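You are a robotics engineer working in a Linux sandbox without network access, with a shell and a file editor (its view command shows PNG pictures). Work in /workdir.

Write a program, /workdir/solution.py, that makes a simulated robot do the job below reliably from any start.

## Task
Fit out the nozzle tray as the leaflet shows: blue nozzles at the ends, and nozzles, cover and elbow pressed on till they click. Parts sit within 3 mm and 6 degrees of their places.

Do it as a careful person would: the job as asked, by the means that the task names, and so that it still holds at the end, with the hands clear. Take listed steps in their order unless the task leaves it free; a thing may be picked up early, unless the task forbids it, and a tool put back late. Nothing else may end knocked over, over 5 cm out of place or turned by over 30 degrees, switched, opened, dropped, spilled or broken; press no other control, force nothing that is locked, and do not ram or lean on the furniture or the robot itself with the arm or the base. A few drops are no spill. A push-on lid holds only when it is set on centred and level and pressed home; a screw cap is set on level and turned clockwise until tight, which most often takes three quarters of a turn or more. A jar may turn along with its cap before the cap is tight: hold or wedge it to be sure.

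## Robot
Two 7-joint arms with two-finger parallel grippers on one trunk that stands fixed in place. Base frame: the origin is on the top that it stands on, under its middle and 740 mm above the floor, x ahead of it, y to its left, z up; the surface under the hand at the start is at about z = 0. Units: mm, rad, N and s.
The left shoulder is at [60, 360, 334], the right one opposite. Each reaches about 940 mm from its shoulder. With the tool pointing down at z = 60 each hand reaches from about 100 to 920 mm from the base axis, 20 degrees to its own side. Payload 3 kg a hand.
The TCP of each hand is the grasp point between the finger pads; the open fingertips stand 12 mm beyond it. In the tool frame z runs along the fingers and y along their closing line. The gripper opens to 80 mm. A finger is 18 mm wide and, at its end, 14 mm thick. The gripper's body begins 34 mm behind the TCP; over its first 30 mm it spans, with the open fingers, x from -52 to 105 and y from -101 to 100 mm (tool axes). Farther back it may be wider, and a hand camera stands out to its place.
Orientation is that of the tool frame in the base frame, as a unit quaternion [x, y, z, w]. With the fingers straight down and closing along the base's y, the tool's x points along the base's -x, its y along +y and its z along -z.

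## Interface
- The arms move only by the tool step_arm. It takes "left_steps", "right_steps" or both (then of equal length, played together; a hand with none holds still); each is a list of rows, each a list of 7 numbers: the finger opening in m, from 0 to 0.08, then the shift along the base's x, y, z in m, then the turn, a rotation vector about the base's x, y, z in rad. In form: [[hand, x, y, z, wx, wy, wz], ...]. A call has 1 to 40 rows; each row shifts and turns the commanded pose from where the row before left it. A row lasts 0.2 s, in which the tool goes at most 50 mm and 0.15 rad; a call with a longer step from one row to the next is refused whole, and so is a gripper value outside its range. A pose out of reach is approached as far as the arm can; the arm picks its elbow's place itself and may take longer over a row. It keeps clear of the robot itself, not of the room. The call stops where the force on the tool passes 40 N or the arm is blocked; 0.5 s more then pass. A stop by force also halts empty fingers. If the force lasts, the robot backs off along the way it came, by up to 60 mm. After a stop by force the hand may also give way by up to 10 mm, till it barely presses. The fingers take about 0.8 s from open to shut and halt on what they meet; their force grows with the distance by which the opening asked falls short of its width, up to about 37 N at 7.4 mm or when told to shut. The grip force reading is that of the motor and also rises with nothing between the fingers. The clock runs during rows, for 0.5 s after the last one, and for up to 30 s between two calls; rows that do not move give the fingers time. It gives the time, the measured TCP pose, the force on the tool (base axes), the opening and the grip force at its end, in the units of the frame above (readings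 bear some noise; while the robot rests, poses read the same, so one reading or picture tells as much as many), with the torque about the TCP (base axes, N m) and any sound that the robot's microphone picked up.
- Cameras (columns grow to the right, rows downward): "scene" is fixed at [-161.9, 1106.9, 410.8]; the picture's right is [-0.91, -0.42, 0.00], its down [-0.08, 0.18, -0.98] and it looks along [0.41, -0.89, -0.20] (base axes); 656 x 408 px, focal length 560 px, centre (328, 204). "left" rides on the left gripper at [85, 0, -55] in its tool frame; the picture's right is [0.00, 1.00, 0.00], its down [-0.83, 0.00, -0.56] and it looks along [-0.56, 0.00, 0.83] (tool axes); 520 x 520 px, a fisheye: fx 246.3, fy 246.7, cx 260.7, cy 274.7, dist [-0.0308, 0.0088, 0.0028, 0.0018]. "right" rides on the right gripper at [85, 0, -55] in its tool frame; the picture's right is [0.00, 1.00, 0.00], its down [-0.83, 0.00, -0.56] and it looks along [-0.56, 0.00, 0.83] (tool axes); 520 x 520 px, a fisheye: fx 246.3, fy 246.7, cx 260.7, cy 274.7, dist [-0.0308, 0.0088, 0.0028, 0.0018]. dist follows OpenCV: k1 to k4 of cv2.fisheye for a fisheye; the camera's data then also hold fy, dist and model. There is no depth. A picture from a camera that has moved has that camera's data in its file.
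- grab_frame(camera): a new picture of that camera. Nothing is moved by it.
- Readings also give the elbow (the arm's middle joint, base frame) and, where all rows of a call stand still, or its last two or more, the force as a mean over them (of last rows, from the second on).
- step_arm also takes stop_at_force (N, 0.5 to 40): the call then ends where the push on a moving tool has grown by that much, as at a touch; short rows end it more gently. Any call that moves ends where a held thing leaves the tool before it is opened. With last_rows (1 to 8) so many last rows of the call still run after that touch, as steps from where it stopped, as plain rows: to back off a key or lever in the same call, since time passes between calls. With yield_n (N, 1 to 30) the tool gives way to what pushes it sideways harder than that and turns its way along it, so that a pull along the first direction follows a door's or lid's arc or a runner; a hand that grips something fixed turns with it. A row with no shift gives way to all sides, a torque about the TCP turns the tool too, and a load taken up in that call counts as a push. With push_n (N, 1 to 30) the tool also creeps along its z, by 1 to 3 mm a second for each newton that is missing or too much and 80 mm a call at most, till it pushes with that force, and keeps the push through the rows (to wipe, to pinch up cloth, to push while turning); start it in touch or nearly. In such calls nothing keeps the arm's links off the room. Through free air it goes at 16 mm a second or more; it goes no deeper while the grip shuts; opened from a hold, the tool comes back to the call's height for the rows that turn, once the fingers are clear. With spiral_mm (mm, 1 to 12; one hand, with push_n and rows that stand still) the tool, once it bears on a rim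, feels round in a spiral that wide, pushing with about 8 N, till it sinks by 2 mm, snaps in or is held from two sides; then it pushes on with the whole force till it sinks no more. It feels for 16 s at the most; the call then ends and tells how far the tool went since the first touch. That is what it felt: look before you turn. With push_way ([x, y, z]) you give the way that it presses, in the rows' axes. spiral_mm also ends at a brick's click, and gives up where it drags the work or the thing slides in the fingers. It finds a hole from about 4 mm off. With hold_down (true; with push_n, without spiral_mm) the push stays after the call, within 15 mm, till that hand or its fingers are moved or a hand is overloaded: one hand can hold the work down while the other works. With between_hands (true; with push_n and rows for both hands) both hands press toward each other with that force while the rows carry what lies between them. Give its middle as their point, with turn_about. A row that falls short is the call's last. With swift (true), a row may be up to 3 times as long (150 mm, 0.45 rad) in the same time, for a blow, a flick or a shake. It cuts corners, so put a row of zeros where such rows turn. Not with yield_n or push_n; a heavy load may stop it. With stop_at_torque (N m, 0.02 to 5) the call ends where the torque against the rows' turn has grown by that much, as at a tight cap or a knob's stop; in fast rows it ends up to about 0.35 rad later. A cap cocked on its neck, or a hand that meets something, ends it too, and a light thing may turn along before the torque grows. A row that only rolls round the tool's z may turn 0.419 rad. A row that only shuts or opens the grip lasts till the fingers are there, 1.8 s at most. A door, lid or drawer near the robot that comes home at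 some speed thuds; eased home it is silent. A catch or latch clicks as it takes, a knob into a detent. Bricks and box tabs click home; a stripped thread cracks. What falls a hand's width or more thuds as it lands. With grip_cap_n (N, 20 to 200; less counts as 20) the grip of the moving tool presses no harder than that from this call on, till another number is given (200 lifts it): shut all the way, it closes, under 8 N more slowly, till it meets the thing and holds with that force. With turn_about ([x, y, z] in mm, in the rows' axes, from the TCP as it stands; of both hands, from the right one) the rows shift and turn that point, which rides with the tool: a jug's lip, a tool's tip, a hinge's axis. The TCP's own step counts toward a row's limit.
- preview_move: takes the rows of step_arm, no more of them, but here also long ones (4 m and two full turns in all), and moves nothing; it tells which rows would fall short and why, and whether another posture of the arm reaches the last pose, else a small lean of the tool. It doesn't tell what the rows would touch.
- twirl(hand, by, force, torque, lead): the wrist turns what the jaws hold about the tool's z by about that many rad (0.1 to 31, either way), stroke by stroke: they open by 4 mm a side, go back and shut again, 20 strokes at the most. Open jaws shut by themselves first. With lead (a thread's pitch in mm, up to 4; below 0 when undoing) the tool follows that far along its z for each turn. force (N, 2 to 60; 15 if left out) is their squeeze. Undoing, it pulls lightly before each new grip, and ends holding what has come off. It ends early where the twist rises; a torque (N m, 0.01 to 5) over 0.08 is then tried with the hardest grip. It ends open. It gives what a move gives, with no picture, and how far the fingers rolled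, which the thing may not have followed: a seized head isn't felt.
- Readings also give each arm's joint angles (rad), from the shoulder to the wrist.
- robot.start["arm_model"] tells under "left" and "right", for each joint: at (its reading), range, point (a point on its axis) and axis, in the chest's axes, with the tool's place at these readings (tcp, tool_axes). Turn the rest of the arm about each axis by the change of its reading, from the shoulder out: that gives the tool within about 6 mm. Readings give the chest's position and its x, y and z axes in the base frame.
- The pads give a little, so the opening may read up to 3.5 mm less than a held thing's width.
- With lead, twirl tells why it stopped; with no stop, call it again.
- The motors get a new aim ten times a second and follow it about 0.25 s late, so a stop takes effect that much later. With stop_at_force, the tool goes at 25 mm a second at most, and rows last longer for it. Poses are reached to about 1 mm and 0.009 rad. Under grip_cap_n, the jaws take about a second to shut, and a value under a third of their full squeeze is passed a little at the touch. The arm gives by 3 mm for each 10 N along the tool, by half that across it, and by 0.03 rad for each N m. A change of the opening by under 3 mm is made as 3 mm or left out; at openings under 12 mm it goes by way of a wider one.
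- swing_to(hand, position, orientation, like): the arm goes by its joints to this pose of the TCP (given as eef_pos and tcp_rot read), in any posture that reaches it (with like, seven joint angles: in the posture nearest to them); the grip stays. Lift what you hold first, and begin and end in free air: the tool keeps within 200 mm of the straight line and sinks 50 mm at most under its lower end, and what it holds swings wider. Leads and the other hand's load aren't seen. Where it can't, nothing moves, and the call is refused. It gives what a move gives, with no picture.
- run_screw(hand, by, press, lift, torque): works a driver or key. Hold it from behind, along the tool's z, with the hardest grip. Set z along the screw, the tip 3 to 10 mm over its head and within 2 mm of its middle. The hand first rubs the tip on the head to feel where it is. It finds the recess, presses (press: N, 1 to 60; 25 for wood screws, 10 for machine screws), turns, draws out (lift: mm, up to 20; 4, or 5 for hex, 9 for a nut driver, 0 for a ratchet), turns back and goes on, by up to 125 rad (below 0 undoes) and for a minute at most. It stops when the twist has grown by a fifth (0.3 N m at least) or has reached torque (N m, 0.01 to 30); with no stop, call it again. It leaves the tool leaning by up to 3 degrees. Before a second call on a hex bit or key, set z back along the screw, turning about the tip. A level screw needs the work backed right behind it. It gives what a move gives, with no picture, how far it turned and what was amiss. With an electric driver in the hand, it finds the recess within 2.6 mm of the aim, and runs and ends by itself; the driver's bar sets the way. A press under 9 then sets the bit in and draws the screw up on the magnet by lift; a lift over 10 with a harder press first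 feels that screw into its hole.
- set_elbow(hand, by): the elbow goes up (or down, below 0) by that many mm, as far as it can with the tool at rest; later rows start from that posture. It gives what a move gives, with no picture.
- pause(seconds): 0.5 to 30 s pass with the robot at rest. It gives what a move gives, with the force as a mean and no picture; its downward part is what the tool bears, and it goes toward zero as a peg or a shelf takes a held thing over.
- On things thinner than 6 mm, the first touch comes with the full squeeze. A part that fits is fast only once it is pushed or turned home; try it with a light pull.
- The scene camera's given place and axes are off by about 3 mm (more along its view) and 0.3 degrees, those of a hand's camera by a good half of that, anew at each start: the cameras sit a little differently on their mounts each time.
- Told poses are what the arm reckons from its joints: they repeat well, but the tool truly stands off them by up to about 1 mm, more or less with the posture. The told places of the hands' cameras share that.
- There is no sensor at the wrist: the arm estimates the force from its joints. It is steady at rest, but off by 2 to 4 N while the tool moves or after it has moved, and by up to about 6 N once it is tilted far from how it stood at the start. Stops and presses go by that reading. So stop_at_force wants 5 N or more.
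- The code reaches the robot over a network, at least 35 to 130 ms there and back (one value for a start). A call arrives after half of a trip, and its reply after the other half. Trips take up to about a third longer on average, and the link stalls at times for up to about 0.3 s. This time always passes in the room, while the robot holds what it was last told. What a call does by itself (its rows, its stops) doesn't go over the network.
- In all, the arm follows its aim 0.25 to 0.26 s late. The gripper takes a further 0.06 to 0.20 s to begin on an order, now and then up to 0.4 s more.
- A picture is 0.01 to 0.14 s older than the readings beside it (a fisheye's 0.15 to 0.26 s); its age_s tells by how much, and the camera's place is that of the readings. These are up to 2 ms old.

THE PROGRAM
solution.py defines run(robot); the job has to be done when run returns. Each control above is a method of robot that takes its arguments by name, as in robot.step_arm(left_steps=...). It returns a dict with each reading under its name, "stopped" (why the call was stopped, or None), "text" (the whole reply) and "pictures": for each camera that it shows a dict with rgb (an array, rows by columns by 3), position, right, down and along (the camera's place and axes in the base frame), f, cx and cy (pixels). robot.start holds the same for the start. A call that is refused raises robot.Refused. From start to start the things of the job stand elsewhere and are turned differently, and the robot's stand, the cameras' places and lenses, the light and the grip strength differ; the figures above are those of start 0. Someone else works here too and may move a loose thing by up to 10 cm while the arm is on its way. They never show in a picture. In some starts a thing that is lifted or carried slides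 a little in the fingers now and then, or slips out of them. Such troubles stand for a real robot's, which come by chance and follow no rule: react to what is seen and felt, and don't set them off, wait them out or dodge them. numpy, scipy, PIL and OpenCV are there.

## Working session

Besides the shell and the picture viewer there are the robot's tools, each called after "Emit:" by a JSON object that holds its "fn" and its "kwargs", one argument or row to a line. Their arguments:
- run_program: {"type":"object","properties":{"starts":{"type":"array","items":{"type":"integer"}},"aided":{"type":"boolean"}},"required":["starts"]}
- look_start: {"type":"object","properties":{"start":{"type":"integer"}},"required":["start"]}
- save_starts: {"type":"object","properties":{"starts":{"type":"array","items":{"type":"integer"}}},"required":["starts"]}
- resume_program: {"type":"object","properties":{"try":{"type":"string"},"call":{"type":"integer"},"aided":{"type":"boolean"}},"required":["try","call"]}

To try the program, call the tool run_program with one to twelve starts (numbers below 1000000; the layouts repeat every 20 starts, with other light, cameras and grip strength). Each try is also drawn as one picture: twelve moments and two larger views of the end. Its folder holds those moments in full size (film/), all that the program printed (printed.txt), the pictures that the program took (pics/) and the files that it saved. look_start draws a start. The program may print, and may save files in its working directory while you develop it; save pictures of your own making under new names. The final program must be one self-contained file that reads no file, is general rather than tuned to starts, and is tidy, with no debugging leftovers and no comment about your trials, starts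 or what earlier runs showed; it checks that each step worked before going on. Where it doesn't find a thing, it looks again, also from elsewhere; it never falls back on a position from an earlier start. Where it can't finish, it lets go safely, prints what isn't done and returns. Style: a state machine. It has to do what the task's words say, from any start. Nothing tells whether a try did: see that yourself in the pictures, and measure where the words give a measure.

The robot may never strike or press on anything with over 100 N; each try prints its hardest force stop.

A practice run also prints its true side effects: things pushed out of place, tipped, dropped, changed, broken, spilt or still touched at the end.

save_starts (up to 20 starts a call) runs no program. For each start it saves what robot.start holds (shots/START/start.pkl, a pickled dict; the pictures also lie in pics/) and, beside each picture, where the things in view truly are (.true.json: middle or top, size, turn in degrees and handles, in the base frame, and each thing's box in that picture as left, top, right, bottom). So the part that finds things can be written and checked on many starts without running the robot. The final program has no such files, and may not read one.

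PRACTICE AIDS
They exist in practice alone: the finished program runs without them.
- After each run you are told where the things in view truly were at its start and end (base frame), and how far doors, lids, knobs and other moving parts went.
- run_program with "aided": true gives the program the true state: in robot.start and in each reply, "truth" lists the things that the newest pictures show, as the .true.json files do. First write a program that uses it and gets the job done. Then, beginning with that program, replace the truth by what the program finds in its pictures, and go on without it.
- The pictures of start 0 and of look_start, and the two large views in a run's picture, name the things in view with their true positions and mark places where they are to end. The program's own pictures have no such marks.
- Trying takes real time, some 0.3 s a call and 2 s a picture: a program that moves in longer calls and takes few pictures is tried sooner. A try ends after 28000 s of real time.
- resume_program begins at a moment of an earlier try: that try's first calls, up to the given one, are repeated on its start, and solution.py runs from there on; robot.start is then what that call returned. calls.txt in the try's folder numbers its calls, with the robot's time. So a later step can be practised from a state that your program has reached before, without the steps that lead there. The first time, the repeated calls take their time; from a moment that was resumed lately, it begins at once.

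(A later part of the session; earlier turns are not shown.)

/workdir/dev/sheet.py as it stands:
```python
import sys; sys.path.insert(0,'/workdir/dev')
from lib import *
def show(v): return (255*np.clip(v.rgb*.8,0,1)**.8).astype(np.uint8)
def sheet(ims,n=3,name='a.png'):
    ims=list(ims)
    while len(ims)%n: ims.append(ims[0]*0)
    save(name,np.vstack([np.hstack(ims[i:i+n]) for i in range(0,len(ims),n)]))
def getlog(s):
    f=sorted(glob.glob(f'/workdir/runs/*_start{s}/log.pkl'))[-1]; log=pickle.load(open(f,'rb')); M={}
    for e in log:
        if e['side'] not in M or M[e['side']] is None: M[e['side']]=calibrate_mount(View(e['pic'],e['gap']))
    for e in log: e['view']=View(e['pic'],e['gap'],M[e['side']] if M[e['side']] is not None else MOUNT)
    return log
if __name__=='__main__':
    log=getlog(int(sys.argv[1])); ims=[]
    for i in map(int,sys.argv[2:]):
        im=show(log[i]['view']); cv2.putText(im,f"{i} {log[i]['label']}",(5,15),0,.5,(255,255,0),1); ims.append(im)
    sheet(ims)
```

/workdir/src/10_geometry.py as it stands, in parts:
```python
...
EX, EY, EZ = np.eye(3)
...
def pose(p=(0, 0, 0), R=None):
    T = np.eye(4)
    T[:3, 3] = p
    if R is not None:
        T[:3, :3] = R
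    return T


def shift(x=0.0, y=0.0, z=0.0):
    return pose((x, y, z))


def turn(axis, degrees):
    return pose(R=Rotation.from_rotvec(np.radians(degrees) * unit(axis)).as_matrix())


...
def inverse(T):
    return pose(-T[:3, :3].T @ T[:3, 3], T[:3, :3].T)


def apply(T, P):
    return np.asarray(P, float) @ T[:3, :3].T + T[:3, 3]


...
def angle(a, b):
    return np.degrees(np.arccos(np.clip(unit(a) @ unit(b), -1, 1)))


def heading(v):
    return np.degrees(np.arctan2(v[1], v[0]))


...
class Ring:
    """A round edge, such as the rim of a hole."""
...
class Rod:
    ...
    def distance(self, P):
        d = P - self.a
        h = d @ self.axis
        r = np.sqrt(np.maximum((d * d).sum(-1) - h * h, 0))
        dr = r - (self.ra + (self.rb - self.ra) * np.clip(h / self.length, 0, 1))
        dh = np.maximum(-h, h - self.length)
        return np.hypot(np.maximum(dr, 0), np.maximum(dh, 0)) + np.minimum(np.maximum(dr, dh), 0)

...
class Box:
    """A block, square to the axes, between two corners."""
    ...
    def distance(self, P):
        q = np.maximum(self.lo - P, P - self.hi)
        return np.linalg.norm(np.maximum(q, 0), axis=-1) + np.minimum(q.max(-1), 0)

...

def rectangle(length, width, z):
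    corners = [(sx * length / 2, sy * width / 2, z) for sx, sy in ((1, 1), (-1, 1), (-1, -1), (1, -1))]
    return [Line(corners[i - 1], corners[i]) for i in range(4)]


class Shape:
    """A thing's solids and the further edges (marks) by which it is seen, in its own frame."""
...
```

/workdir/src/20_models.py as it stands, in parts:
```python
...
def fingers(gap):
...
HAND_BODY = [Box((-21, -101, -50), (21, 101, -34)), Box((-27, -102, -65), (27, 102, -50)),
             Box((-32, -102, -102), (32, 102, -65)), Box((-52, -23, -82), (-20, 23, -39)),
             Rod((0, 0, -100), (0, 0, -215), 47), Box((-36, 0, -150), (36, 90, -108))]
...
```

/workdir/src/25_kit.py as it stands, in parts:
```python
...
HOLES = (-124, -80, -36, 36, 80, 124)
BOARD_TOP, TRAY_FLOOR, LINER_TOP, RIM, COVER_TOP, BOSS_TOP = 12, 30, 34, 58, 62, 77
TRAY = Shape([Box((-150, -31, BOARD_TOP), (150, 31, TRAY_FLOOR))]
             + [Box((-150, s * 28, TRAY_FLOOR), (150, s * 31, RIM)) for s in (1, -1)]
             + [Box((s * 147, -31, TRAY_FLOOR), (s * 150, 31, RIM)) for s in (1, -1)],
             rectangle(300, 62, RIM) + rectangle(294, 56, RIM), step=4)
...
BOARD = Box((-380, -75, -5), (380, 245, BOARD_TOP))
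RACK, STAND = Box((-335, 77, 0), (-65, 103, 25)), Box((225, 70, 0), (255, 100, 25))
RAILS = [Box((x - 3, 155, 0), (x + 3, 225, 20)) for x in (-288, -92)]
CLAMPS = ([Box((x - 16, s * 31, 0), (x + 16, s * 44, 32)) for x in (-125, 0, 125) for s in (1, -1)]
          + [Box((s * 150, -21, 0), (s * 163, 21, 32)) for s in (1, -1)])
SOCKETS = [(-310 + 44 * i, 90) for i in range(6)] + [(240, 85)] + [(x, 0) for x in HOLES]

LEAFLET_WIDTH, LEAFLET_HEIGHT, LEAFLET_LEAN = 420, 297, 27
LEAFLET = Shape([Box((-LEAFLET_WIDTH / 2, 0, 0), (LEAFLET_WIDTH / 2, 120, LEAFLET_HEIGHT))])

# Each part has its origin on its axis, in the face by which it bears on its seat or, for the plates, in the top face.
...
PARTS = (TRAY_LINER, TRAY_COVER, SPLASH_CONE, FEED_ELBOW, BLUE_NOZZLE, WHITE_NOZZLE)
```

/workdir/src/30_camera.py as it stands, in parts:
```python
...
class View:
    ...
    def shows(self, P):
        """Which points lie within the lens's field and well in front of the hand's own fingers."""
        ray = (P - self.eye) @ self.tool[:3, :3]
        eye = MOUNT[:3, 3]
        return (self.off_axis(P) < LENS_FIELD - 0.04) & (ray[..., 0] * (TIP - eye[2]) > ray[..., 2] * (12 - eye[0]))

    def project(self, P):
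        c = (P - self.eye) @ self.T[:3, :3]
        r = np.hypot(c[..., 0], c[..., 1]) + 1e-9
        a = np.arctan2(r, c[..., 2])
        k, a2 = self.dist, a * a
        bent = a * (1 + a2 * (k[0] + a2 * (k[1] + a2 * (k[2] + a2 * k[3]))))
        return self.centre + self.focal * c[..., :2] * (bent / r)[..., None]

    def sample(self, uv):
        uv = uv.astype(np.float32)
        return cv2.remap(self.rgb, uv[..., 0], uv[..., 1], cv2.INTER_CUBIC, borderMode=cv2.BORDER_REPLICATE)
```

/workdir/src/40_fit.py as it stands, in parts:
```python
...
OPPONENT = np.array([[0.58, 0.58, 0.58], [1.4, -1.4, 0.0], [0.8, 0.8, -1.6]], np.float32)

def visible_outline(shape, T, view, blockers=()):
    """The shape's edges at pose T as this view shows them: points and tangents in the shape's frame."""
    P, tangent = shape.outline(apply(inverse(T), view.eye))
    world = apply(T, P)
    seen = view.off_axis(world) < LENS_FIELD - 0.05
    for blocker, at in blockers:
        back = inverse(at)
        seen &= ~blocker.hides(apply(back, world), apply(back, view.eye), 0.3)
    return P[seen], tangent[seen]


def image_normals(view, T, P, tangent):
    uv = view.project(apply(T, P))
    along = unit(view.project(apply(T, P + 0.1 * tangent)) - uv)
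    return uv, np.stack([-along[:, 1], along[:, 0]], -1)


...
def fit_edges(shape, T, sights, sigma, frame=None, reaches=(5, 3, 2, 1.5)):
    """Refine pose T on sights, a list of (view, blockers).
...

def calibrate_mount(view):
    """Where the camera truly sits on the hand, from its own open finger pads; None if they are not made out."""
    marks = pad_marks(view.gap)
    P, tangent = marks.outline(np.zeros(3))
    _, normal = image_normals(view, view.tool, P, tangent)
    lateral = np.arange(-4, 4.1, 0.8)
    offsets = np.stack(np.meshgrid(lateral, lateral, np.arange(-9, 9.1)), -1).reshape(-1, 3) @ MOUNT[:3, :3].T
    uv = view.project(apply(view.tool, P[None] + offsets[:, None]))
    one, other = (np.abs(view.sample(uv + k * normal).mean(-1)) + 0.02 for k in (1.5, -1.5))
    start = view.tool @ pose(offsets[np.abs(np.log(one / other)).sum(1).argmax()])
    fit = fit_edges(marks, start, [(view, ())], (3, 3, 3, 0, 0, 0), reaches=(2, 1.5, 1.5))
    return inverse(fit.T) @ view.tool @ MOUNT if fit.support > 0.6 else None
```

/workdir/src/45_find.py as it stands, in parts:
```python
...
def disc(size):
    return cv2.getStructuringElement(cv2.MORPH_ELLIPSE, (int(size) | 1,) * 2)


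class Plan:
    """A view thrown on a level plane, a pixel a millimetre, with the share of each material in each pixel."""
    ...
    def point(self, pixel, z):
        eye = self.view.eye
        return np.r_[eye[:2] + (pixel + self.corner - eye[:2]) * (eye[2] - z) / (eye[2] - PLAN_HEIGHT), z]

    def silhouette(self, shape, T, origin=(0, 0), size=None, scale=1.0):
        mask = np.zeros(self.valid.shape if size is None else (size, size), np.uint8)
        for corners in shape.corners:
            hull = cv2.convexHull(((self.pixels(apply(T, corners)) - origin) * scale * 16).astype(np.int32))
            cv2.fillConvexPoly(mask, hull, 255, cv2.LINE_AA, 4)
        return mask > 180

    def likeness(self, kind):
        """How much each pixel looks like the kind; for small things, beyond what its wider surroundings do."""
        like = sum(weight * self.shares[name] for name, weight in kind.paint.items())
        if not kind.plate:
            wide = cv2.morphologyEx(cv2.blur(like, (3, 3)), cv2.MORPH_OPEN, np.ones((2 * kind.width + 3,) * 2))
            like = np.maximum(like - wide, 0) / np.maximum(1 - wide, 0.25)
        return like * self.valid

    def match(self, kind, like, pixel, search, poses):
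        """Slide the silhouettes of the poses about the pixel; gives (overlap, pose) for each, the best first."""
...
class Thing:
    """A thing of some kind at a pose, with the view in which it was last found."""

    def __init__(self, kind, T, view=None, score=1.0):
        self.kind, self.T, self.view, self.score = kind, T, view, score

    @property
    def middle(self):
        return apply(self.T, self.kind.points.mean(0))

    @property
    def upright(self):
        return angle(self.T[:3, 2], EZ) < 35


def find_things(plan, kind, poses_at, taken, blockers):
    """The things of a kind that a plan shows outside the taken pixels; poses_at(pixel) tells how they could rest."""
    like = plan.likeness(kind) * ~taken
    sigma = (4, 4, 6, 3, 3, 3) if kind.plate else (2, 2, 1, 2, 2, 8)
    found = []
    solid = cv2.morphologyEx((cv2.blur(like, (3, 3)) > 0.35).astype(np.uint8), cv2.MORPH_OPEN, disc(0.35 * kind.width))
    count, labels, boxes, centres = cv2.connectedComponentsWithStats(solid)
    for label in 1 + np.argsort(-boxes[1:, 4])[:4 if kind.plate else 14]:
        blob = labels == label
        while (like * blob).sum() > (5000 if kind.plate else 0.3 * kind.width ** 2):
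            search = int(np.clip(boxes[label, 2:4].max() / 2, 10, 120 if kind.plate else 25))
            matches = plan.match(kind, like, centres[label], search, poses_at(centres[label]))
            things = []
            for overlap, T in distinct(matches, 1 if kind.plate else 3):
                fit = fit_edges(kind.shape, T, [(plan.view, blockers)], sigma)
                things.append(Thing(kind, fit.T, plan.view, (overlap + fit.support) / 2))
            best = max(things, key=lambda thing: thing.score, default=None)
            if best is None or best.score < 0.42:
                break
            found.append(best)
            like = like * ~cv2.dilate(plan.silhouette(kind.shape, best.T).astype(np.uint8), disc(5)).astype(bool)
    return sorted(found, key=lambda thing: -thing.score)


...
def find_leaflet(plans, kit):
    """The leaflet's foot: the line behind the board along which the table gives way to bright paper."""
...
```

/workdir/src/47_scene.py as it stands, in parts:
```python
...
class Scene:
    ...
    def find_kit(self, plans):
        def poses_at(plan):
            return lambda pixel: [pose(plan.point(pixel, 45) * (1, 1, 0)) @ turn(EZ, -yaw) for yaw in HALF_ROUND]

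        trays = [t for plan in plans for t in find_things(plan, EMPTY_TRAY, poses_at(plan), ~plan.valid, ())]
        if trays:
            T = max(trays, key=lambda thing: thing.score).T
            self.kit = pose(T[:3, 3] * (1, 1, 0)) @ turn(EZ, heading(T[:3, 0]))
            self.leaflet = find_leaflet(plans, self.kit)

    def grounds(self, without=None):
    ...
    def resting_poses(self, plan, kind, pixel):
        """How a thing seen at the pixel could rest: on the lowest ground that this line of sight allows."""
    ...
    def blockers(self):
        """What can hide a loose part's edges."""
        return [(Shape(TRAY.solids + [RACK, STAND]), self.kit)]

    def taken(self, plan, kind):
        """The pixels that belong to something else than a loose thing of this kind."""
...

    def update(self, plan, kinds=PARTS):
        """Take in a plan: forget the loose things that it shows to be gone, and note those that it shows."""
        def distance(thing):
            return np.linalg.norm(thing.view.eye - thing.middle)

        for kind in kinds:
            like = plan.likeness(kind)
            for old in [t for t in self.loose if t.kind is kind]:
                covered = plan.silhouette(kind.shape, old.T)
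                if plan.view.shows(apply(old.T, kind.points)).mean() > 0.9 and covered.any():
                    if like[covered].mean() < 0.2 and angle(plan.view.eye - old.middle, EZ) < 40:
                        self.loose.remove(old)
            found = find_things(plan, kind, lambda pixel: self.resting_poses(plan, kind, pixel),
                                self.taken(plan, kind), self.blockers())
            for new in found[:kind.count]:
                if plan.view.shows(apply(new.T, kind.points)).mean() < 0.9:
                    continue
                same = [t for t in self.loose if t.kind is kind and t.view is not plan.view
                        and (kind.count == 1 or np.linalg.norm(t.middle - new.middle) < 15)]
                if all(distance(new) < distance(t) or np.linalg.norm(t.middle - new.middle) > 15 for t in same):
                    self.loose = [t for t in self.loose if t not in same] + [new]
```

```bash
cd /workdir; python - <<'E'
s=open('src/47_scene.py').read()
s=s.replace('''            self.kit = pose(T[:3, 3] * (1, 1, 0)) @ turn(EZ, heading(T[:3, 0]))
            self.leaflet = find_leaflet(plans, self.kit)
''','''            level = pose(T[:3, 3] * (1, 1, 0)) @ turn(EZ, heading(T[:3, 0]))
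            sights = [(plan.view, own_hand(plan.view)) for plan in plans]
            fit = fit_edges(KIT, level, sights, (4, 4, 0, 0, 0, 2), reaches=(8, 5, 3, 2))
            if fit.support > 0.4:
                self.kit, self.leaflet = fit.T, find_leaflet(plans, fit.T)
''')
s=s[:s.index("    def update(self")]+'''    def obstacles(self, without=None):
        """All that is solid, as (shape, pose)."""
        solids = [(KIT, self.kit)] + [(t.kind.shape, t.T) for t in self.loose + self.fitted if t is not without]
        return solids + ([(LEAFLET, self.leaflet)] if self.leaflet is not None else [])

    def clearance(self, P, without=None):
        """How far each point is from the nearest solid."""
        return np.min([P[..., 2]] + [shape.distance(apply(inverse(T), P)) for shape, T in self.obstacles(without)], 0)

    def update(self, plan, kinds=PARTS):
        """Take in a plan: forget the loose things that it shows to be gone, and note those that it shows."""
        view = plan.view
        for kind in kinds:
            like = plan.likeness(kind)
            for old in [t for t in self.loose if t.kind is kind and t.shows_in(view)]:
                if angle(view.eye - old.middle, EZ) < 40 and like[plan.silhouette(kind.shape, old.T)].mean() < 0.2:
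                    self.loose.remove(old)
            for new in find_things(plan, kind, lambda pixel: self.resting_poses(plan, kind, pixel),
                                   self.taken(plan, kind), self.blockers() + own_hand(view)):
                same = [t for t in self.loose if t.kind is kind
                        and np.linalg.norm(t.middle - new.middle) < (150 if kind.plate else 14)]
                firm = [(t.kind.shape, t.T) for t in self.loose + self.fitted if t.kind.plate and t not in same]
                firm += [(LEAFLET, self.leaflet)] if self.leaflet is not None else []
                if not new.shows_in(view) or any(shape.distance(apply(inverse(T), new.middle)) < 5 for shape, T in firm):
                    continue
                if all(new.merit > t.merit - (0 if t.view is view else 0.1) for t in same):
                    self.loose = [t for t in self.loose if t not in same] + [new]
'''
open('src/47_scene.py','w').write(s)
s=open('src/45_find.py').read()
s=s.replace('''    @property
    def upright(self):''','''    @property
    def merit(self):
        return self.score - np.linalg.norm(self.view.eye - self.middle) / 1000

    def shows_in(self, view):
        return view.shows(apply(self.T, self.kind.points)).mean() > 0.9

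    @property
    def upright(self):''')
s=s.replace("best.score < 0.42","best.score < (0.6 if kind.plate else 0.48)")
open('src/45_find.py','w').write(s)
s=open('src/25_kit.py').read()
s=s.replace('''SOCKETS = [(-310 + 44 * i, 90) for i in range(6)] + [(240, 85)] + [(x, 0) for x in HOLES]
''','''SOCKETS = [(-310 + 44 * i, 90) for i in range(6)] + [(240, 85)] + [(x, 0) for x in HOLES]
KIT = Shape(TRAY.solids + [BOARD, RACK, STAND] + RAILS + CLAMPS,
            rectangle(300, 62, RIM) + [Ring((x, y, 25), 4.5) for x, y in SOCKETS[:6]]
            + rectangle(760, 320, BOARD_TOP, (0, 85)), step=6)
''')
open('src/25_kit.py','w').write(s)
s=open('src/10_geometry.py').read()
s=s.replace('''def rectangle(length, width, z):
    corners = [(sx * length / 2, sy * width / 2, z) for sx, sy in ((1, 1), (-1, 1), (-1, -1), (1, -1))]''','''def rectangle(length, width, z, middle=(0, 0)):
    corners = [(middle[0] + sx * length / 2, middle[1] + sy * width / 2, z)
               for sx, sy in ((1, 1), (-1, 1), (-1, -1), (1, -1))]''')
open('src/10_geometry.py','w').write(s)
s=open('src/40_fit.py').read()
s=s.replace('''def visible_outline(''','''def own_hand(view):
    """The blockers that a view always has: the hand that carries its camera."""
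    return [(Shape(fingers(view.gap) + HAND_BODY[:3]), view.tool)]


def visible_outline(''')
open('src/40_fit.py','w').write(s)
E
grep -n "way = " src/10_geometry.py; cd dev; (python tfind.py 21 27 22 23 > /tmp/o1 2>&1 &  python tfind.py 28 33 36 29 > /tmp/o2 2>&1; wait); cat /tmp/o1 /tmp/o2
```

```text
180:        way = np.r_[0.6, 1.2, np.arange(2.0, 20), np.arange(20.0, 90, 2)]
Traceback (most recent call last):
  File "/workdir/dev/tfind.py", line 35, in <module>
    for p in plans: sc.update(p)
                    ~~~~~~~~~^^^
  File "/workdir/src/47_scene.py", line 96, in update
    self.taken(plan, kind), self.blockers() + own_hand(view)):
    ~~~~~~~~~~^^^^^^^^^^^^
  File "/workdir/src/47_scene.py", line 75, in taken
    taken |= cv2.dilate(plan.silhouette(shape, T).astype(np.uint8), disc(5)).astype(bool)
                        ~~~~~~~~~~~~~~~^^^^^^^^^^
  File "/workdir/src/45_find.py", line 59, in silhouette
    hull = cv2.convexHull(((self.pixels(apply(T, corners)) - origin) * scale * 16).astype(np.int32))
                                        ~~~~~^^^^^^^^^^^^
  File "/workdir/src/10_geometry.py", line 41, in apply
    return np.asarray(P, float) @ T[:3, :3].T + T[:3, 3]
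                                  ~^^^^^^^^
TypeError: 'NoneType' object is not subscriptable
Traceback (most recent call last):
  File "/workdir/dev/tfind.py", line 35, in <module>
    for p in plans: sc.update(p)
                    ~~~~~~~~~^^^
  File "/workdir/src/47_scene.py", line 96, in update
    self.taken(plan, kind), self.blockers() + own_hand(view)):
    ~~~~~~~~~~^^^^^^^^^^^^
  File "/workdir/src/47_scene.py", line 75, in taken
    taken |= cv2.dilate(plan.silhouette(shape, T).astype(np.uint8), disc(5)).astype(bool)
                        ~~~~~~~~~~~~~~~^^^^^^^^^^
  File "/workdir/src/45_find.py", line 59, in silhouette
    hull = cv2.convexHull(((self.pixels(apply(T, corners)) - origin) * scale * 16).astype(np.int32))
                                        ~~~~~^^^^^^^^^^^^
  File "/workdir/src/10_geometry.py", line 41, in apply
    return np.asarray(P, float) @ T[:3, :3].T + T[:3, 3]
                                  ~^^^^^^^^
TypeError: 'NoneType' object is not subscriptable
```

```bash
cd /workdir/dev; cat > t10.py <<'E'
from tfind import *
log=getlog(int(sys.argv[1])); plans=[Plan(e['view']) for e in log[2:6]]
K=shift(250,float(sys.argv[2]))@turn(EZ,-90)
sights=[(p.view,own_hand(p.view)) for p in plans]
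f=fit_edges(KIT,K,sights,(4,4,0,0,0,2),reaches=(8,5,3,2)); print(f.support,f.T[:3,3],heading(f.T[:3,0]))
ims=[]
for e in log[3:4]+log[5:6]:
    v=e['view']; im=cv2.resize(show(v)[:330],None,fx=3,fy=3,interpolation=cv2.INTER_CUBIC)
    sh=Shape(KIT.solids,KIT.drawn+sum([rectangle(*(b.hi-b.lo)[:2],b.hi[2],(b.hi+b.lo)[:2]/2) for b in CLAMPS+RAILS+[RACK,STAND]],[]),step=3)
    P,_=visible_outline(sh,f.T,v,own_hand(v))
    for u in v.project(apply(f.T,P)): cv2.circle(im,tuple(int(round(a)) for a in (u+.5)*3-.5),1,(0,255,0),-1)
    ims.append(im[:850])
sheet(ims,1)
E
python t10.py 21 -110
```

```text
0.7444551591128254 [ 250.09490239 -110.01619979    0.        ] -90.00129076748604
```

View /workdir/v/a.png

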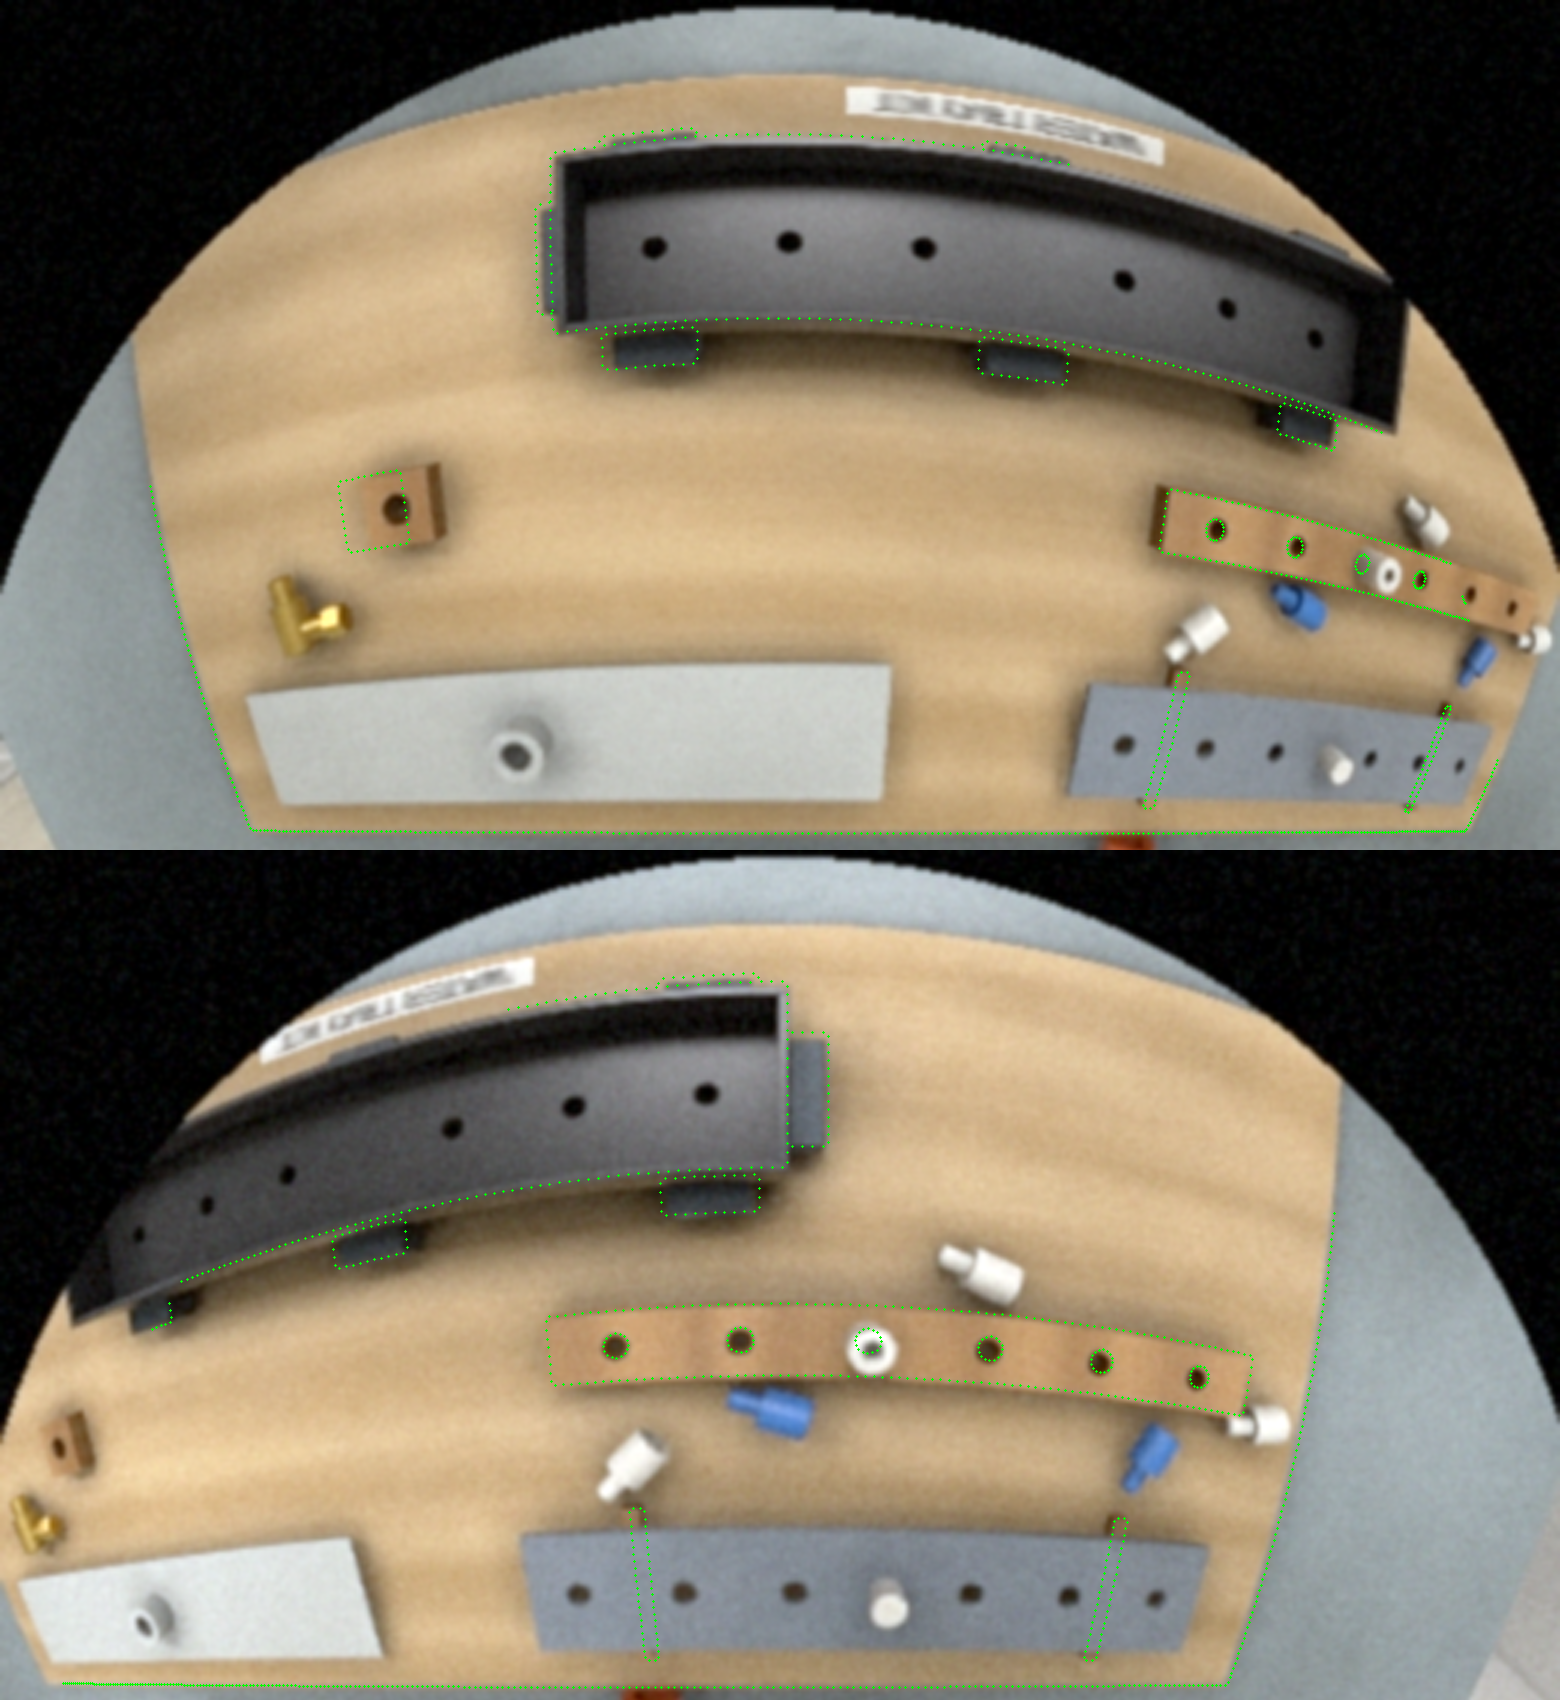

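```bash
cd /workdir; python - <<'E'
s=open('src/25_kit.py').read()
s=s.replace("Box((225, 70, 0), (255, 100, 25))","Box((215, 70, 0), (245, 100, 25))").replace("[(240, 85)]","[(230, 85)]")
s=s.replace("Box((x - 3, 155, 0), (x + 3, 225, 20)) for x in (-288, -92)","Box((x - 4, 155, 0), (x + 4, 225, 20)) for x in (-290, -90)")
s=s.replace("Box((x - 16, s * 31, 0), (x + 16, s * 44, 32))","Box((x - 15, s * 31, 0), (x + 15, s * 44, 32))").replace("Box((s * 150, -21, 0), (s * 163, 21, 32))","Box((s * 150, -20, 0), (s * 163, 20, 32))")
open('src/25_kit.py','w').write(s)
s=open('src/40_fit.py').read()
s=s.replace('''def calibrate_mount(view):''','''def search_edges(shape, T, sights, spans, steps, frame=None):
    """The pose near T whose outline lies best on edges, from a grid along and about the axes of frame."""
    frame = pose(T[:3, 3]) if frame is None else frame
    ticks = [step * np.arange(-int(span / step), int(span / step) + 1) for span, step in zip(spans, steps)]
    moves = np.stack(np.meshgrid(*ticks), -1).reshape(-1, 6)
    poses = np.tile(np.eye(4), (len(moves), 1, 1))
    poses[:, :3, 3], poses[:, :3, :3] = moves[:, :3], Rotation.from_rotvec(np.radians(moves[:, 3:])).as_matrix()
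    poses = frame @ poses @ inverse(frame) @ T
    strengths = []
    for view, blockers in sights:
        P, tangent = visible_outline(shape, T, view, blockers)
        if len(P):
            _, normal = image_normals(view, T, P, tangent)
            uv = view.project(P @ poses[:, :3, :3].transpose(0, 2, 1) + poses[:, None, :3, 3])
            one, other = (view.sample(uv + k * normal) @ OPPONENT.T for k in (1.3, -1.3))
            step = np.linalg.norm(one - other, axis=-1) / np.sqrt(np.abs(one + other)[..., 0] / 2 + 0.1)
            strengths.append(step / (step + 0.25))
    if not strengths:
        return T
    farness = ((moves / np.maximum(spans, 1e-6)) ** 2).sum(1)
    return poses[(np.hstack(strengths).mean(1) - 0.01 * farness).argmax()]


def calibrate_mount(view):''')
open('src/40_fit.py','w').write(s)
s=open('src/47_scene.py').read()
s=s.replace('''            fit = fit_edges(KIT, level, sights, (4, 4, 0, 0, 0, 2), reaches=(8, 5, 3, 2))
''','''            level = search_edges(KIT, level, sights, (6, 6, 0, 0, 0, 3), (2, 2, 1, 1, 1, 0.4))
            fit = fit_edges(KIT, level, sights, (4, 4, 0, 0, 0, 2))
''')
open('src/47_scene.py','w').write(s)
E
cd dev; export OMP_NUM_THREADS=1; (python tfind.py 21 27 22 23 > /tmp/o1 2>&1 &  python tfind.py 28 33 36 29 > /tmp/o2 2>&1; wait); cat /tmp/o1 /tmp/o2
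```

```text
Traceback (most recent call last):
  File "/workdir/dev/tfind.py", line 35, in <module>
    for p in plans: sc.update(p)
                    ~~~~~~~~~^^^
  File "/workdir/src/47_scene.py", line 97, in update
    self.taken(plan, kind), self.blockers() + own_hand(view)):
    ~~~~~~~~~~^^^^^^^^^^^^
  File "/workdir/src/47_scene.py", line 76, in taken
    taken |= cv2.dilate(plan.silhouette(shape, T).astype(np.uint8), disc(5)).astype(bool)
                        ~~~~~~~~~~~~~~~^^^^^^^^^^
  File "/workdir/src/45_find.py", line 59, in silhouette
    hull = cv2.convexHull(((self.pixels(apply(T, corners)) - origin) * scale * 16).astype(np.int32))
                                        ~~~~~^^^^^^^^^^^^
  File "/workdir/src/10_geometry.py", line 41, in apply
    return np.asarray(P, float) @ T[:3, :3].T + T[:3, 3]
                                  ~^^^^^^^^
TypeError: 'NoneType' object is not subscriptable
Traceback (most recent call last):
  File "/workdir/dev/tfind.py", line 35, in <module>
    for p in plans: sc.update(p)
                    ~~~~~~~~~^^^
  File "/workdir/src/47_scene.py", line 97, in update
    self.taken(plan, kind), self.blockers() + own_hand(view)):
    ~~~~~~~~~~^^^^^^^^^^^^
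  File "/workdir/src/47_scene.py", line 76, in taken
    taken |= cv2.dilate(plan.silhouette(shape, T).astype(np.uint8), disc(5)).astype(bool)
                        ~~~~~~~~~~~~~~~^^^^^^^^^^
  File "/workdir/src/45_find.py", line 59, in silhouette
    hull = cv2.convexHull(((self.pixels(apply(T, corners)) - origin) * scale * 16).astype(np.int32))
                                        ~~~~~^^^^^^^^^^^^
  File "/workdir/src/10_geometry.py", line 41, in apply
    return np.asarray(P, float) @ T[:3, :3].T + T[:3, 3]
                                  ~^^^^^^^^
TypeError: 'NoneType' object is not subscriptable
```

```bash
cd /workdir/dev; cat > t11.py <<'E'
from tfind import *
for s in (21,28,33):
  log=getlog(s); plans=[Plan(e['view']) for e in log[2:6]]
  for plan in plans:
    pa=lambda pixel: [pose(plan.point(pixel, 45) * (1, 1, 0)) @ turn(EZ, -yaw) for yaw in HALF_ROUND]
    like=plan.likeness(EMPTY_TRAY)
    solid = cv2.morphologyEx((cv2.blur(like, (3, 3)) > 0.35).astype(np.uint8), cv2.MORPH_OPEN, disc(21))
    count, labels, boxes, centres = cv2.connectedComponentsWithStats(solid)
    for l in range(1,count):
        m=plan.match(EMPTY_TRAY,like,centres[l],120,pa(centres[l]))[0]
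        f=fit_edges(EMPTY_TRAY.shape,m[1],[(plan.view,())],(4,4,0,0,0,3))
        print(s,plan.view.eye[1].round(),boxes[l,4],round(m[0],2),m[1][:2,3].round(),round(heading(m[1][:3,0])),'fit',round(f.support,2),f.T[:2,3].round(1),round(heading(f.T[:3,0]),1))
E
python t11.py
```

```text
21 269.0 6261 0.3 [454. 155.] -93 fit 0.14 [454.6 151.1] -92.1
21 269.0 7210 0.3 [453. 124.] -93 fit 0.19 [454.1 121.9] -91.4
21 -191.0 18246 0.55 [ 254. -111.] -93 fit 0.5 [ 252.9 -109.1] -91.1
21 -191.0 7470 0.28 [452.  50.] -90 fit 0.2 [453.7  49. ] -90.0
21 -191.0 5993 0.27 [311.  10.] -132 fit 0.22 [310.9  11.1] -132.6
21 -421.0 3426 0.16 [ 352. -151.] -129 fit 0.18 [ 351.8 -150.3] -128.0
21 -421.0 3116 0.15 [ 338. -166.] -129 fit 0.18 [ 338.  -166.7] -128.4
21 38.0 13942 0.46 [257. -66.] -87 fit 0.32 [254.9 -66. ] -87.7
21 38.0 14711 0.34 [452. 105.] -90 fit 0.15 [453.5 107.4] -90.0
28 270.0 13666 0.31 [451. 145.] -90 fit 0.2 [451.6 143.9] -89.9
28 270.0 497 0.21 [414. 166.] -75 fit 0.16 [414.4 165.1] -75.2
28 270.0 354 0.19 [395. 197.] -66 fit 0.14 [395.6 196.5] -65.3
28 -190.0 21304 0.56 [ 256. -109.] -93 fit 0.33 [ 253.8 -112.2] -91.9
28 -190.0 13801 0.29 [450.  15.] -87 fit 0.18 [450.9  18.8] -87.8
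28 -419.0 3717 0.16 [ 354. -155.] -126 fit 0.14 [ 352.3 -154.5] -125.5
28 -419.0 3754 0.16 [ 331. -177.] -126 fit 0.19 [ 330.6 -177.2] -126.5
28 40.0 15932 0.5 [257. -76.] -87 fit 0.26 [256.1 -73.2] -86.6
28 40.0 14845 0.35 [451. 107.] -90 fit 0.12 [451.6 109.7] -89.8
33 270.0 5442 0.28 [456.  70.] -93 fit 0.15 [456.   68.6] -89.9
33 270.0 7442 0.29 [451.  57.] -90 fit 0.18 [454.4  54.8] -88.9
33 270.0 2025 0.24 [390. 319.] -171 fit 0.0 [390.5 318.8] -171.0
33 -189.0 22525 0.66 [ 254. -208.] -90 fit 0.48 [ 252.4 -211.4] -90.0
33 -189.0 13815 0.31 [451. -11.] -90 fit 0.12 [454.1 -10.4] -88.9
33 -420.0 4932 0.25 [ 254. -332.] -93 fit 0.17 [ 252.6 -330.1] -91.6
33 -420.0 2526 0.25 [ 253. -315.] -93 fit 0.28 [ 252.2 -314.3] -90.3
33 -420.0 6944 0.23 [ 317. -253.] -132 fit 0.09 [ 318. -251.] -132.5
33 40.0 8456 0.3 [370.  12.] -138 fit 0.13 [368.9  10.9] -137.4
33 40.0 14756 0.33 [451. -20.] -90 fit 0.15 [455.4 -22. ] -88.9
```

```bash
cd /workdir; ls -la . src dev runs; wc -l src/*; cat dev/build.sh
```

```text
.:
total 72
drwxr-xr-x 10 agent agent  4096 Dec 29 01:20 .
drwxr-xr-x 22 root  root   4096 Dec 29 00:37 ..
drwxr-xr-x  2 agent agent  4096 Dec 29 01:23 __pycache__
drwxr-xr-x  2 agent agent  4096 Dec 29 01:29 dev
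-rw-r--r--  1 agent agent   599 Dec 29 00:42 lay.py
drwxr-xr-x  2 agent agent  4096 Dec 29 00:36 pics
drwxr-xr-x 21 agent agent  4096 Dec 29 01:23 runs
drwxr-xr-x 62 agent agent  4096 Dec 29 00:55 shots
-rw-r--r--  1 agent agent 21950 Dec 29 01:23 solution.py
drwxr-xr-x  2 agent agent  4096 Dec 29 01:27 src
drwxr-xr-x  3 agent agent  4096 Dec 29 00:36 start0
drwxr-xr-x  2 agent agent  4096 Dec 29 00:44 v

dev:
total 100
drwxr-xr-x  2 agent agent 4096 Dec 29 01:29 .
drwxr-xr-x 10 agent agent 4096 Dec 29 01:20 ..
-rw-r--r--  1 agent agent 1866 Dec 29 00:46 base.py
-rwxr-xr-x  1 agent agent  142 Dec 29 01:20 build.sh
-rw-r--r--  1 agent agent 1439 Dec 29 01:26 cls.py
-rw-r--r--  1 agent agent 2485 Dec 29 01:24 col.py
-rw-r--r--  1 agent agent 1964 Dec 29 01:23 collect.py
-rw-r--r--  1 agent agent 3626 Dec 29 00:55 dims.py
-rw-r--r--  1 agent agent 1473 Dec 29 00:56 dims2.py
-rw-r--r--  1 agent agent  177 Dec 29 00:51 lib.py
-rw-r--r--  1 agent agent  902 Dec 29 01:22 sheet.py
-rw-r--r--  1 agent agent  376 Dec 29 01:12 show.py
-rw-r--r--  1 agent agent  485 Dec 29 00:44 t1.py
-rw-r--r--  1 agent agent  753 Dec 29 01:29 t10.py
-rw-r--r--  1 agent agent  798 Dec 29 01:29 t11.py
-rw-r--r--  1 agent agent  353 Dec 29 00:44 t2.py
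-rw-r--r--  1 agent agent  982 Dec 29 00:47 t3.py
-rw-r--r--  1 agent agent  729 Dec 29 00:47 t4.py
-rw-r--r--  1 agent agent  996 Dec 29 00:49 t5.py
-rw-r--r--  1 agent agent  339 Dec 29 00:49 t6.py
-rw-r--r--  1 agent agent  569 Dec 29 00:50 t7.py
-rw-r--r--  1 agent agent 2297 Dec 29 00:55 t8.py
-rw-r--r--  1 agent agent  779 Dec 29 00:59 t9.py
-rw-r--r--  1 agent agent 2275 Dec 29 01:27 tfind.py
-rw-r--r--  1 agent agent 1243 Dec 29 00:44 vis.py

runs:
total 84
drwxr-xr-x 21 agent agent 4096 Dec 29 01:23 .
drwxr-xr-x 10 agent agent 4096 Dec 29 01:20 ..
drwxr-xr-x  3 agent agent 4096 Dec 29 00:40 002_start1
drwxr-xr-x  4 agent agent 4096 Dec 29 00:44 003_start0
drwxr-xr-x  4 agent agent 4096 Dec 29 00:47 004_start0
drwxr-xr-x  4 agent agent 4096 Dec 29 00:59 007_start0
drwxr-xr-x  4 agent agent 4096 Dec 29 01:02 008_start0
drwxr-xr-x  4 agent agent 4096 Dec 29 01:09 009_start0
drwxr-xr-x  4 agent agent 4096 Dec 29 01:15 010_start0
drwxr-xr-x  4 agent agent 4096 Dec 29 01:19 011_start0
drwxr-xr-x  4 agent agent 4096 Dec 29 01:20 012_start21
drwxr-xr-x  4 agent agent 4096 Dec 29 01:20 012_start27
drwxr-xr-x  4 agent agent 4096 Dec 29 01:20 012_start28
drwxr-xr-x  4 agent agent 4096 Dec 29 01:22 013_start21
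drwxr-xr-x  4 agent agent 4096 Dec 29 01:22 013_start27
drwxr-xr-x  4 agent agent 4096 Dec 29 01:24 014_start22
drwxr-xr-x  4 agent agent 4096 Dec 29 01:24 014_start23
drwxr-xr-x  4 agent agent 4096 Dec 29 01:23 014_start28
drwxr-xr-x  4 agent agent 4096 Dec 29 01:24 014_start29
drwxr-xr-x  4 agent agent 4096 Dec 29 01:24 014_start33
drwxr-xr-x  4 agent agent 4096 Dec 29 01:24 014_start36

src:
total 64
drwxr-xr-x  2 agent agent 4096 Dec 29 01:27 .
drwxr-xr-x 10 agent agent 4096 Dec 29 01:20 ..
-rw-r--r--  1 agent agent 6439 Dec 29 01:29 10_geometry.py
-rw-r--r--  1 agent agent 1419 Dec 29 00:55 20_models.py
-rw-r--r--  1 agent agent 4124 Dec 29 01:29 25_kit.py
-rw-r--r--  1 agent agent 2250 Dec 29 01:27 30_camera.py
-rw-r--r--  1 agent agent 6217 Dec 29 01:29 40_fit.py
-rw-r--r--  1 agent agent 8162 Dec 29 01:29 45_find.py
-rw-r--r--  1 agent agent 5853 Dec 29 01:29 47_scene.py
-rw-r--r--  1 agent agent 5766 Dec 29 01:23 50_arm.py
  188 src/10_geometry.py
   33 src/20_models.py
   64 src/25_kit.py
   50 src/30_camera.py
  132 src/40_fit.py
  161 src/45_find.py
  105 src/47_scene.py
  139 src/50_arm.py
  872 total
#!/bin/bash
# usage: build.sh [extra files...]  -> solution.py
cd /workdir; cat src/*.py "$@" > solution.py; python -m py_compile solution.py
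```

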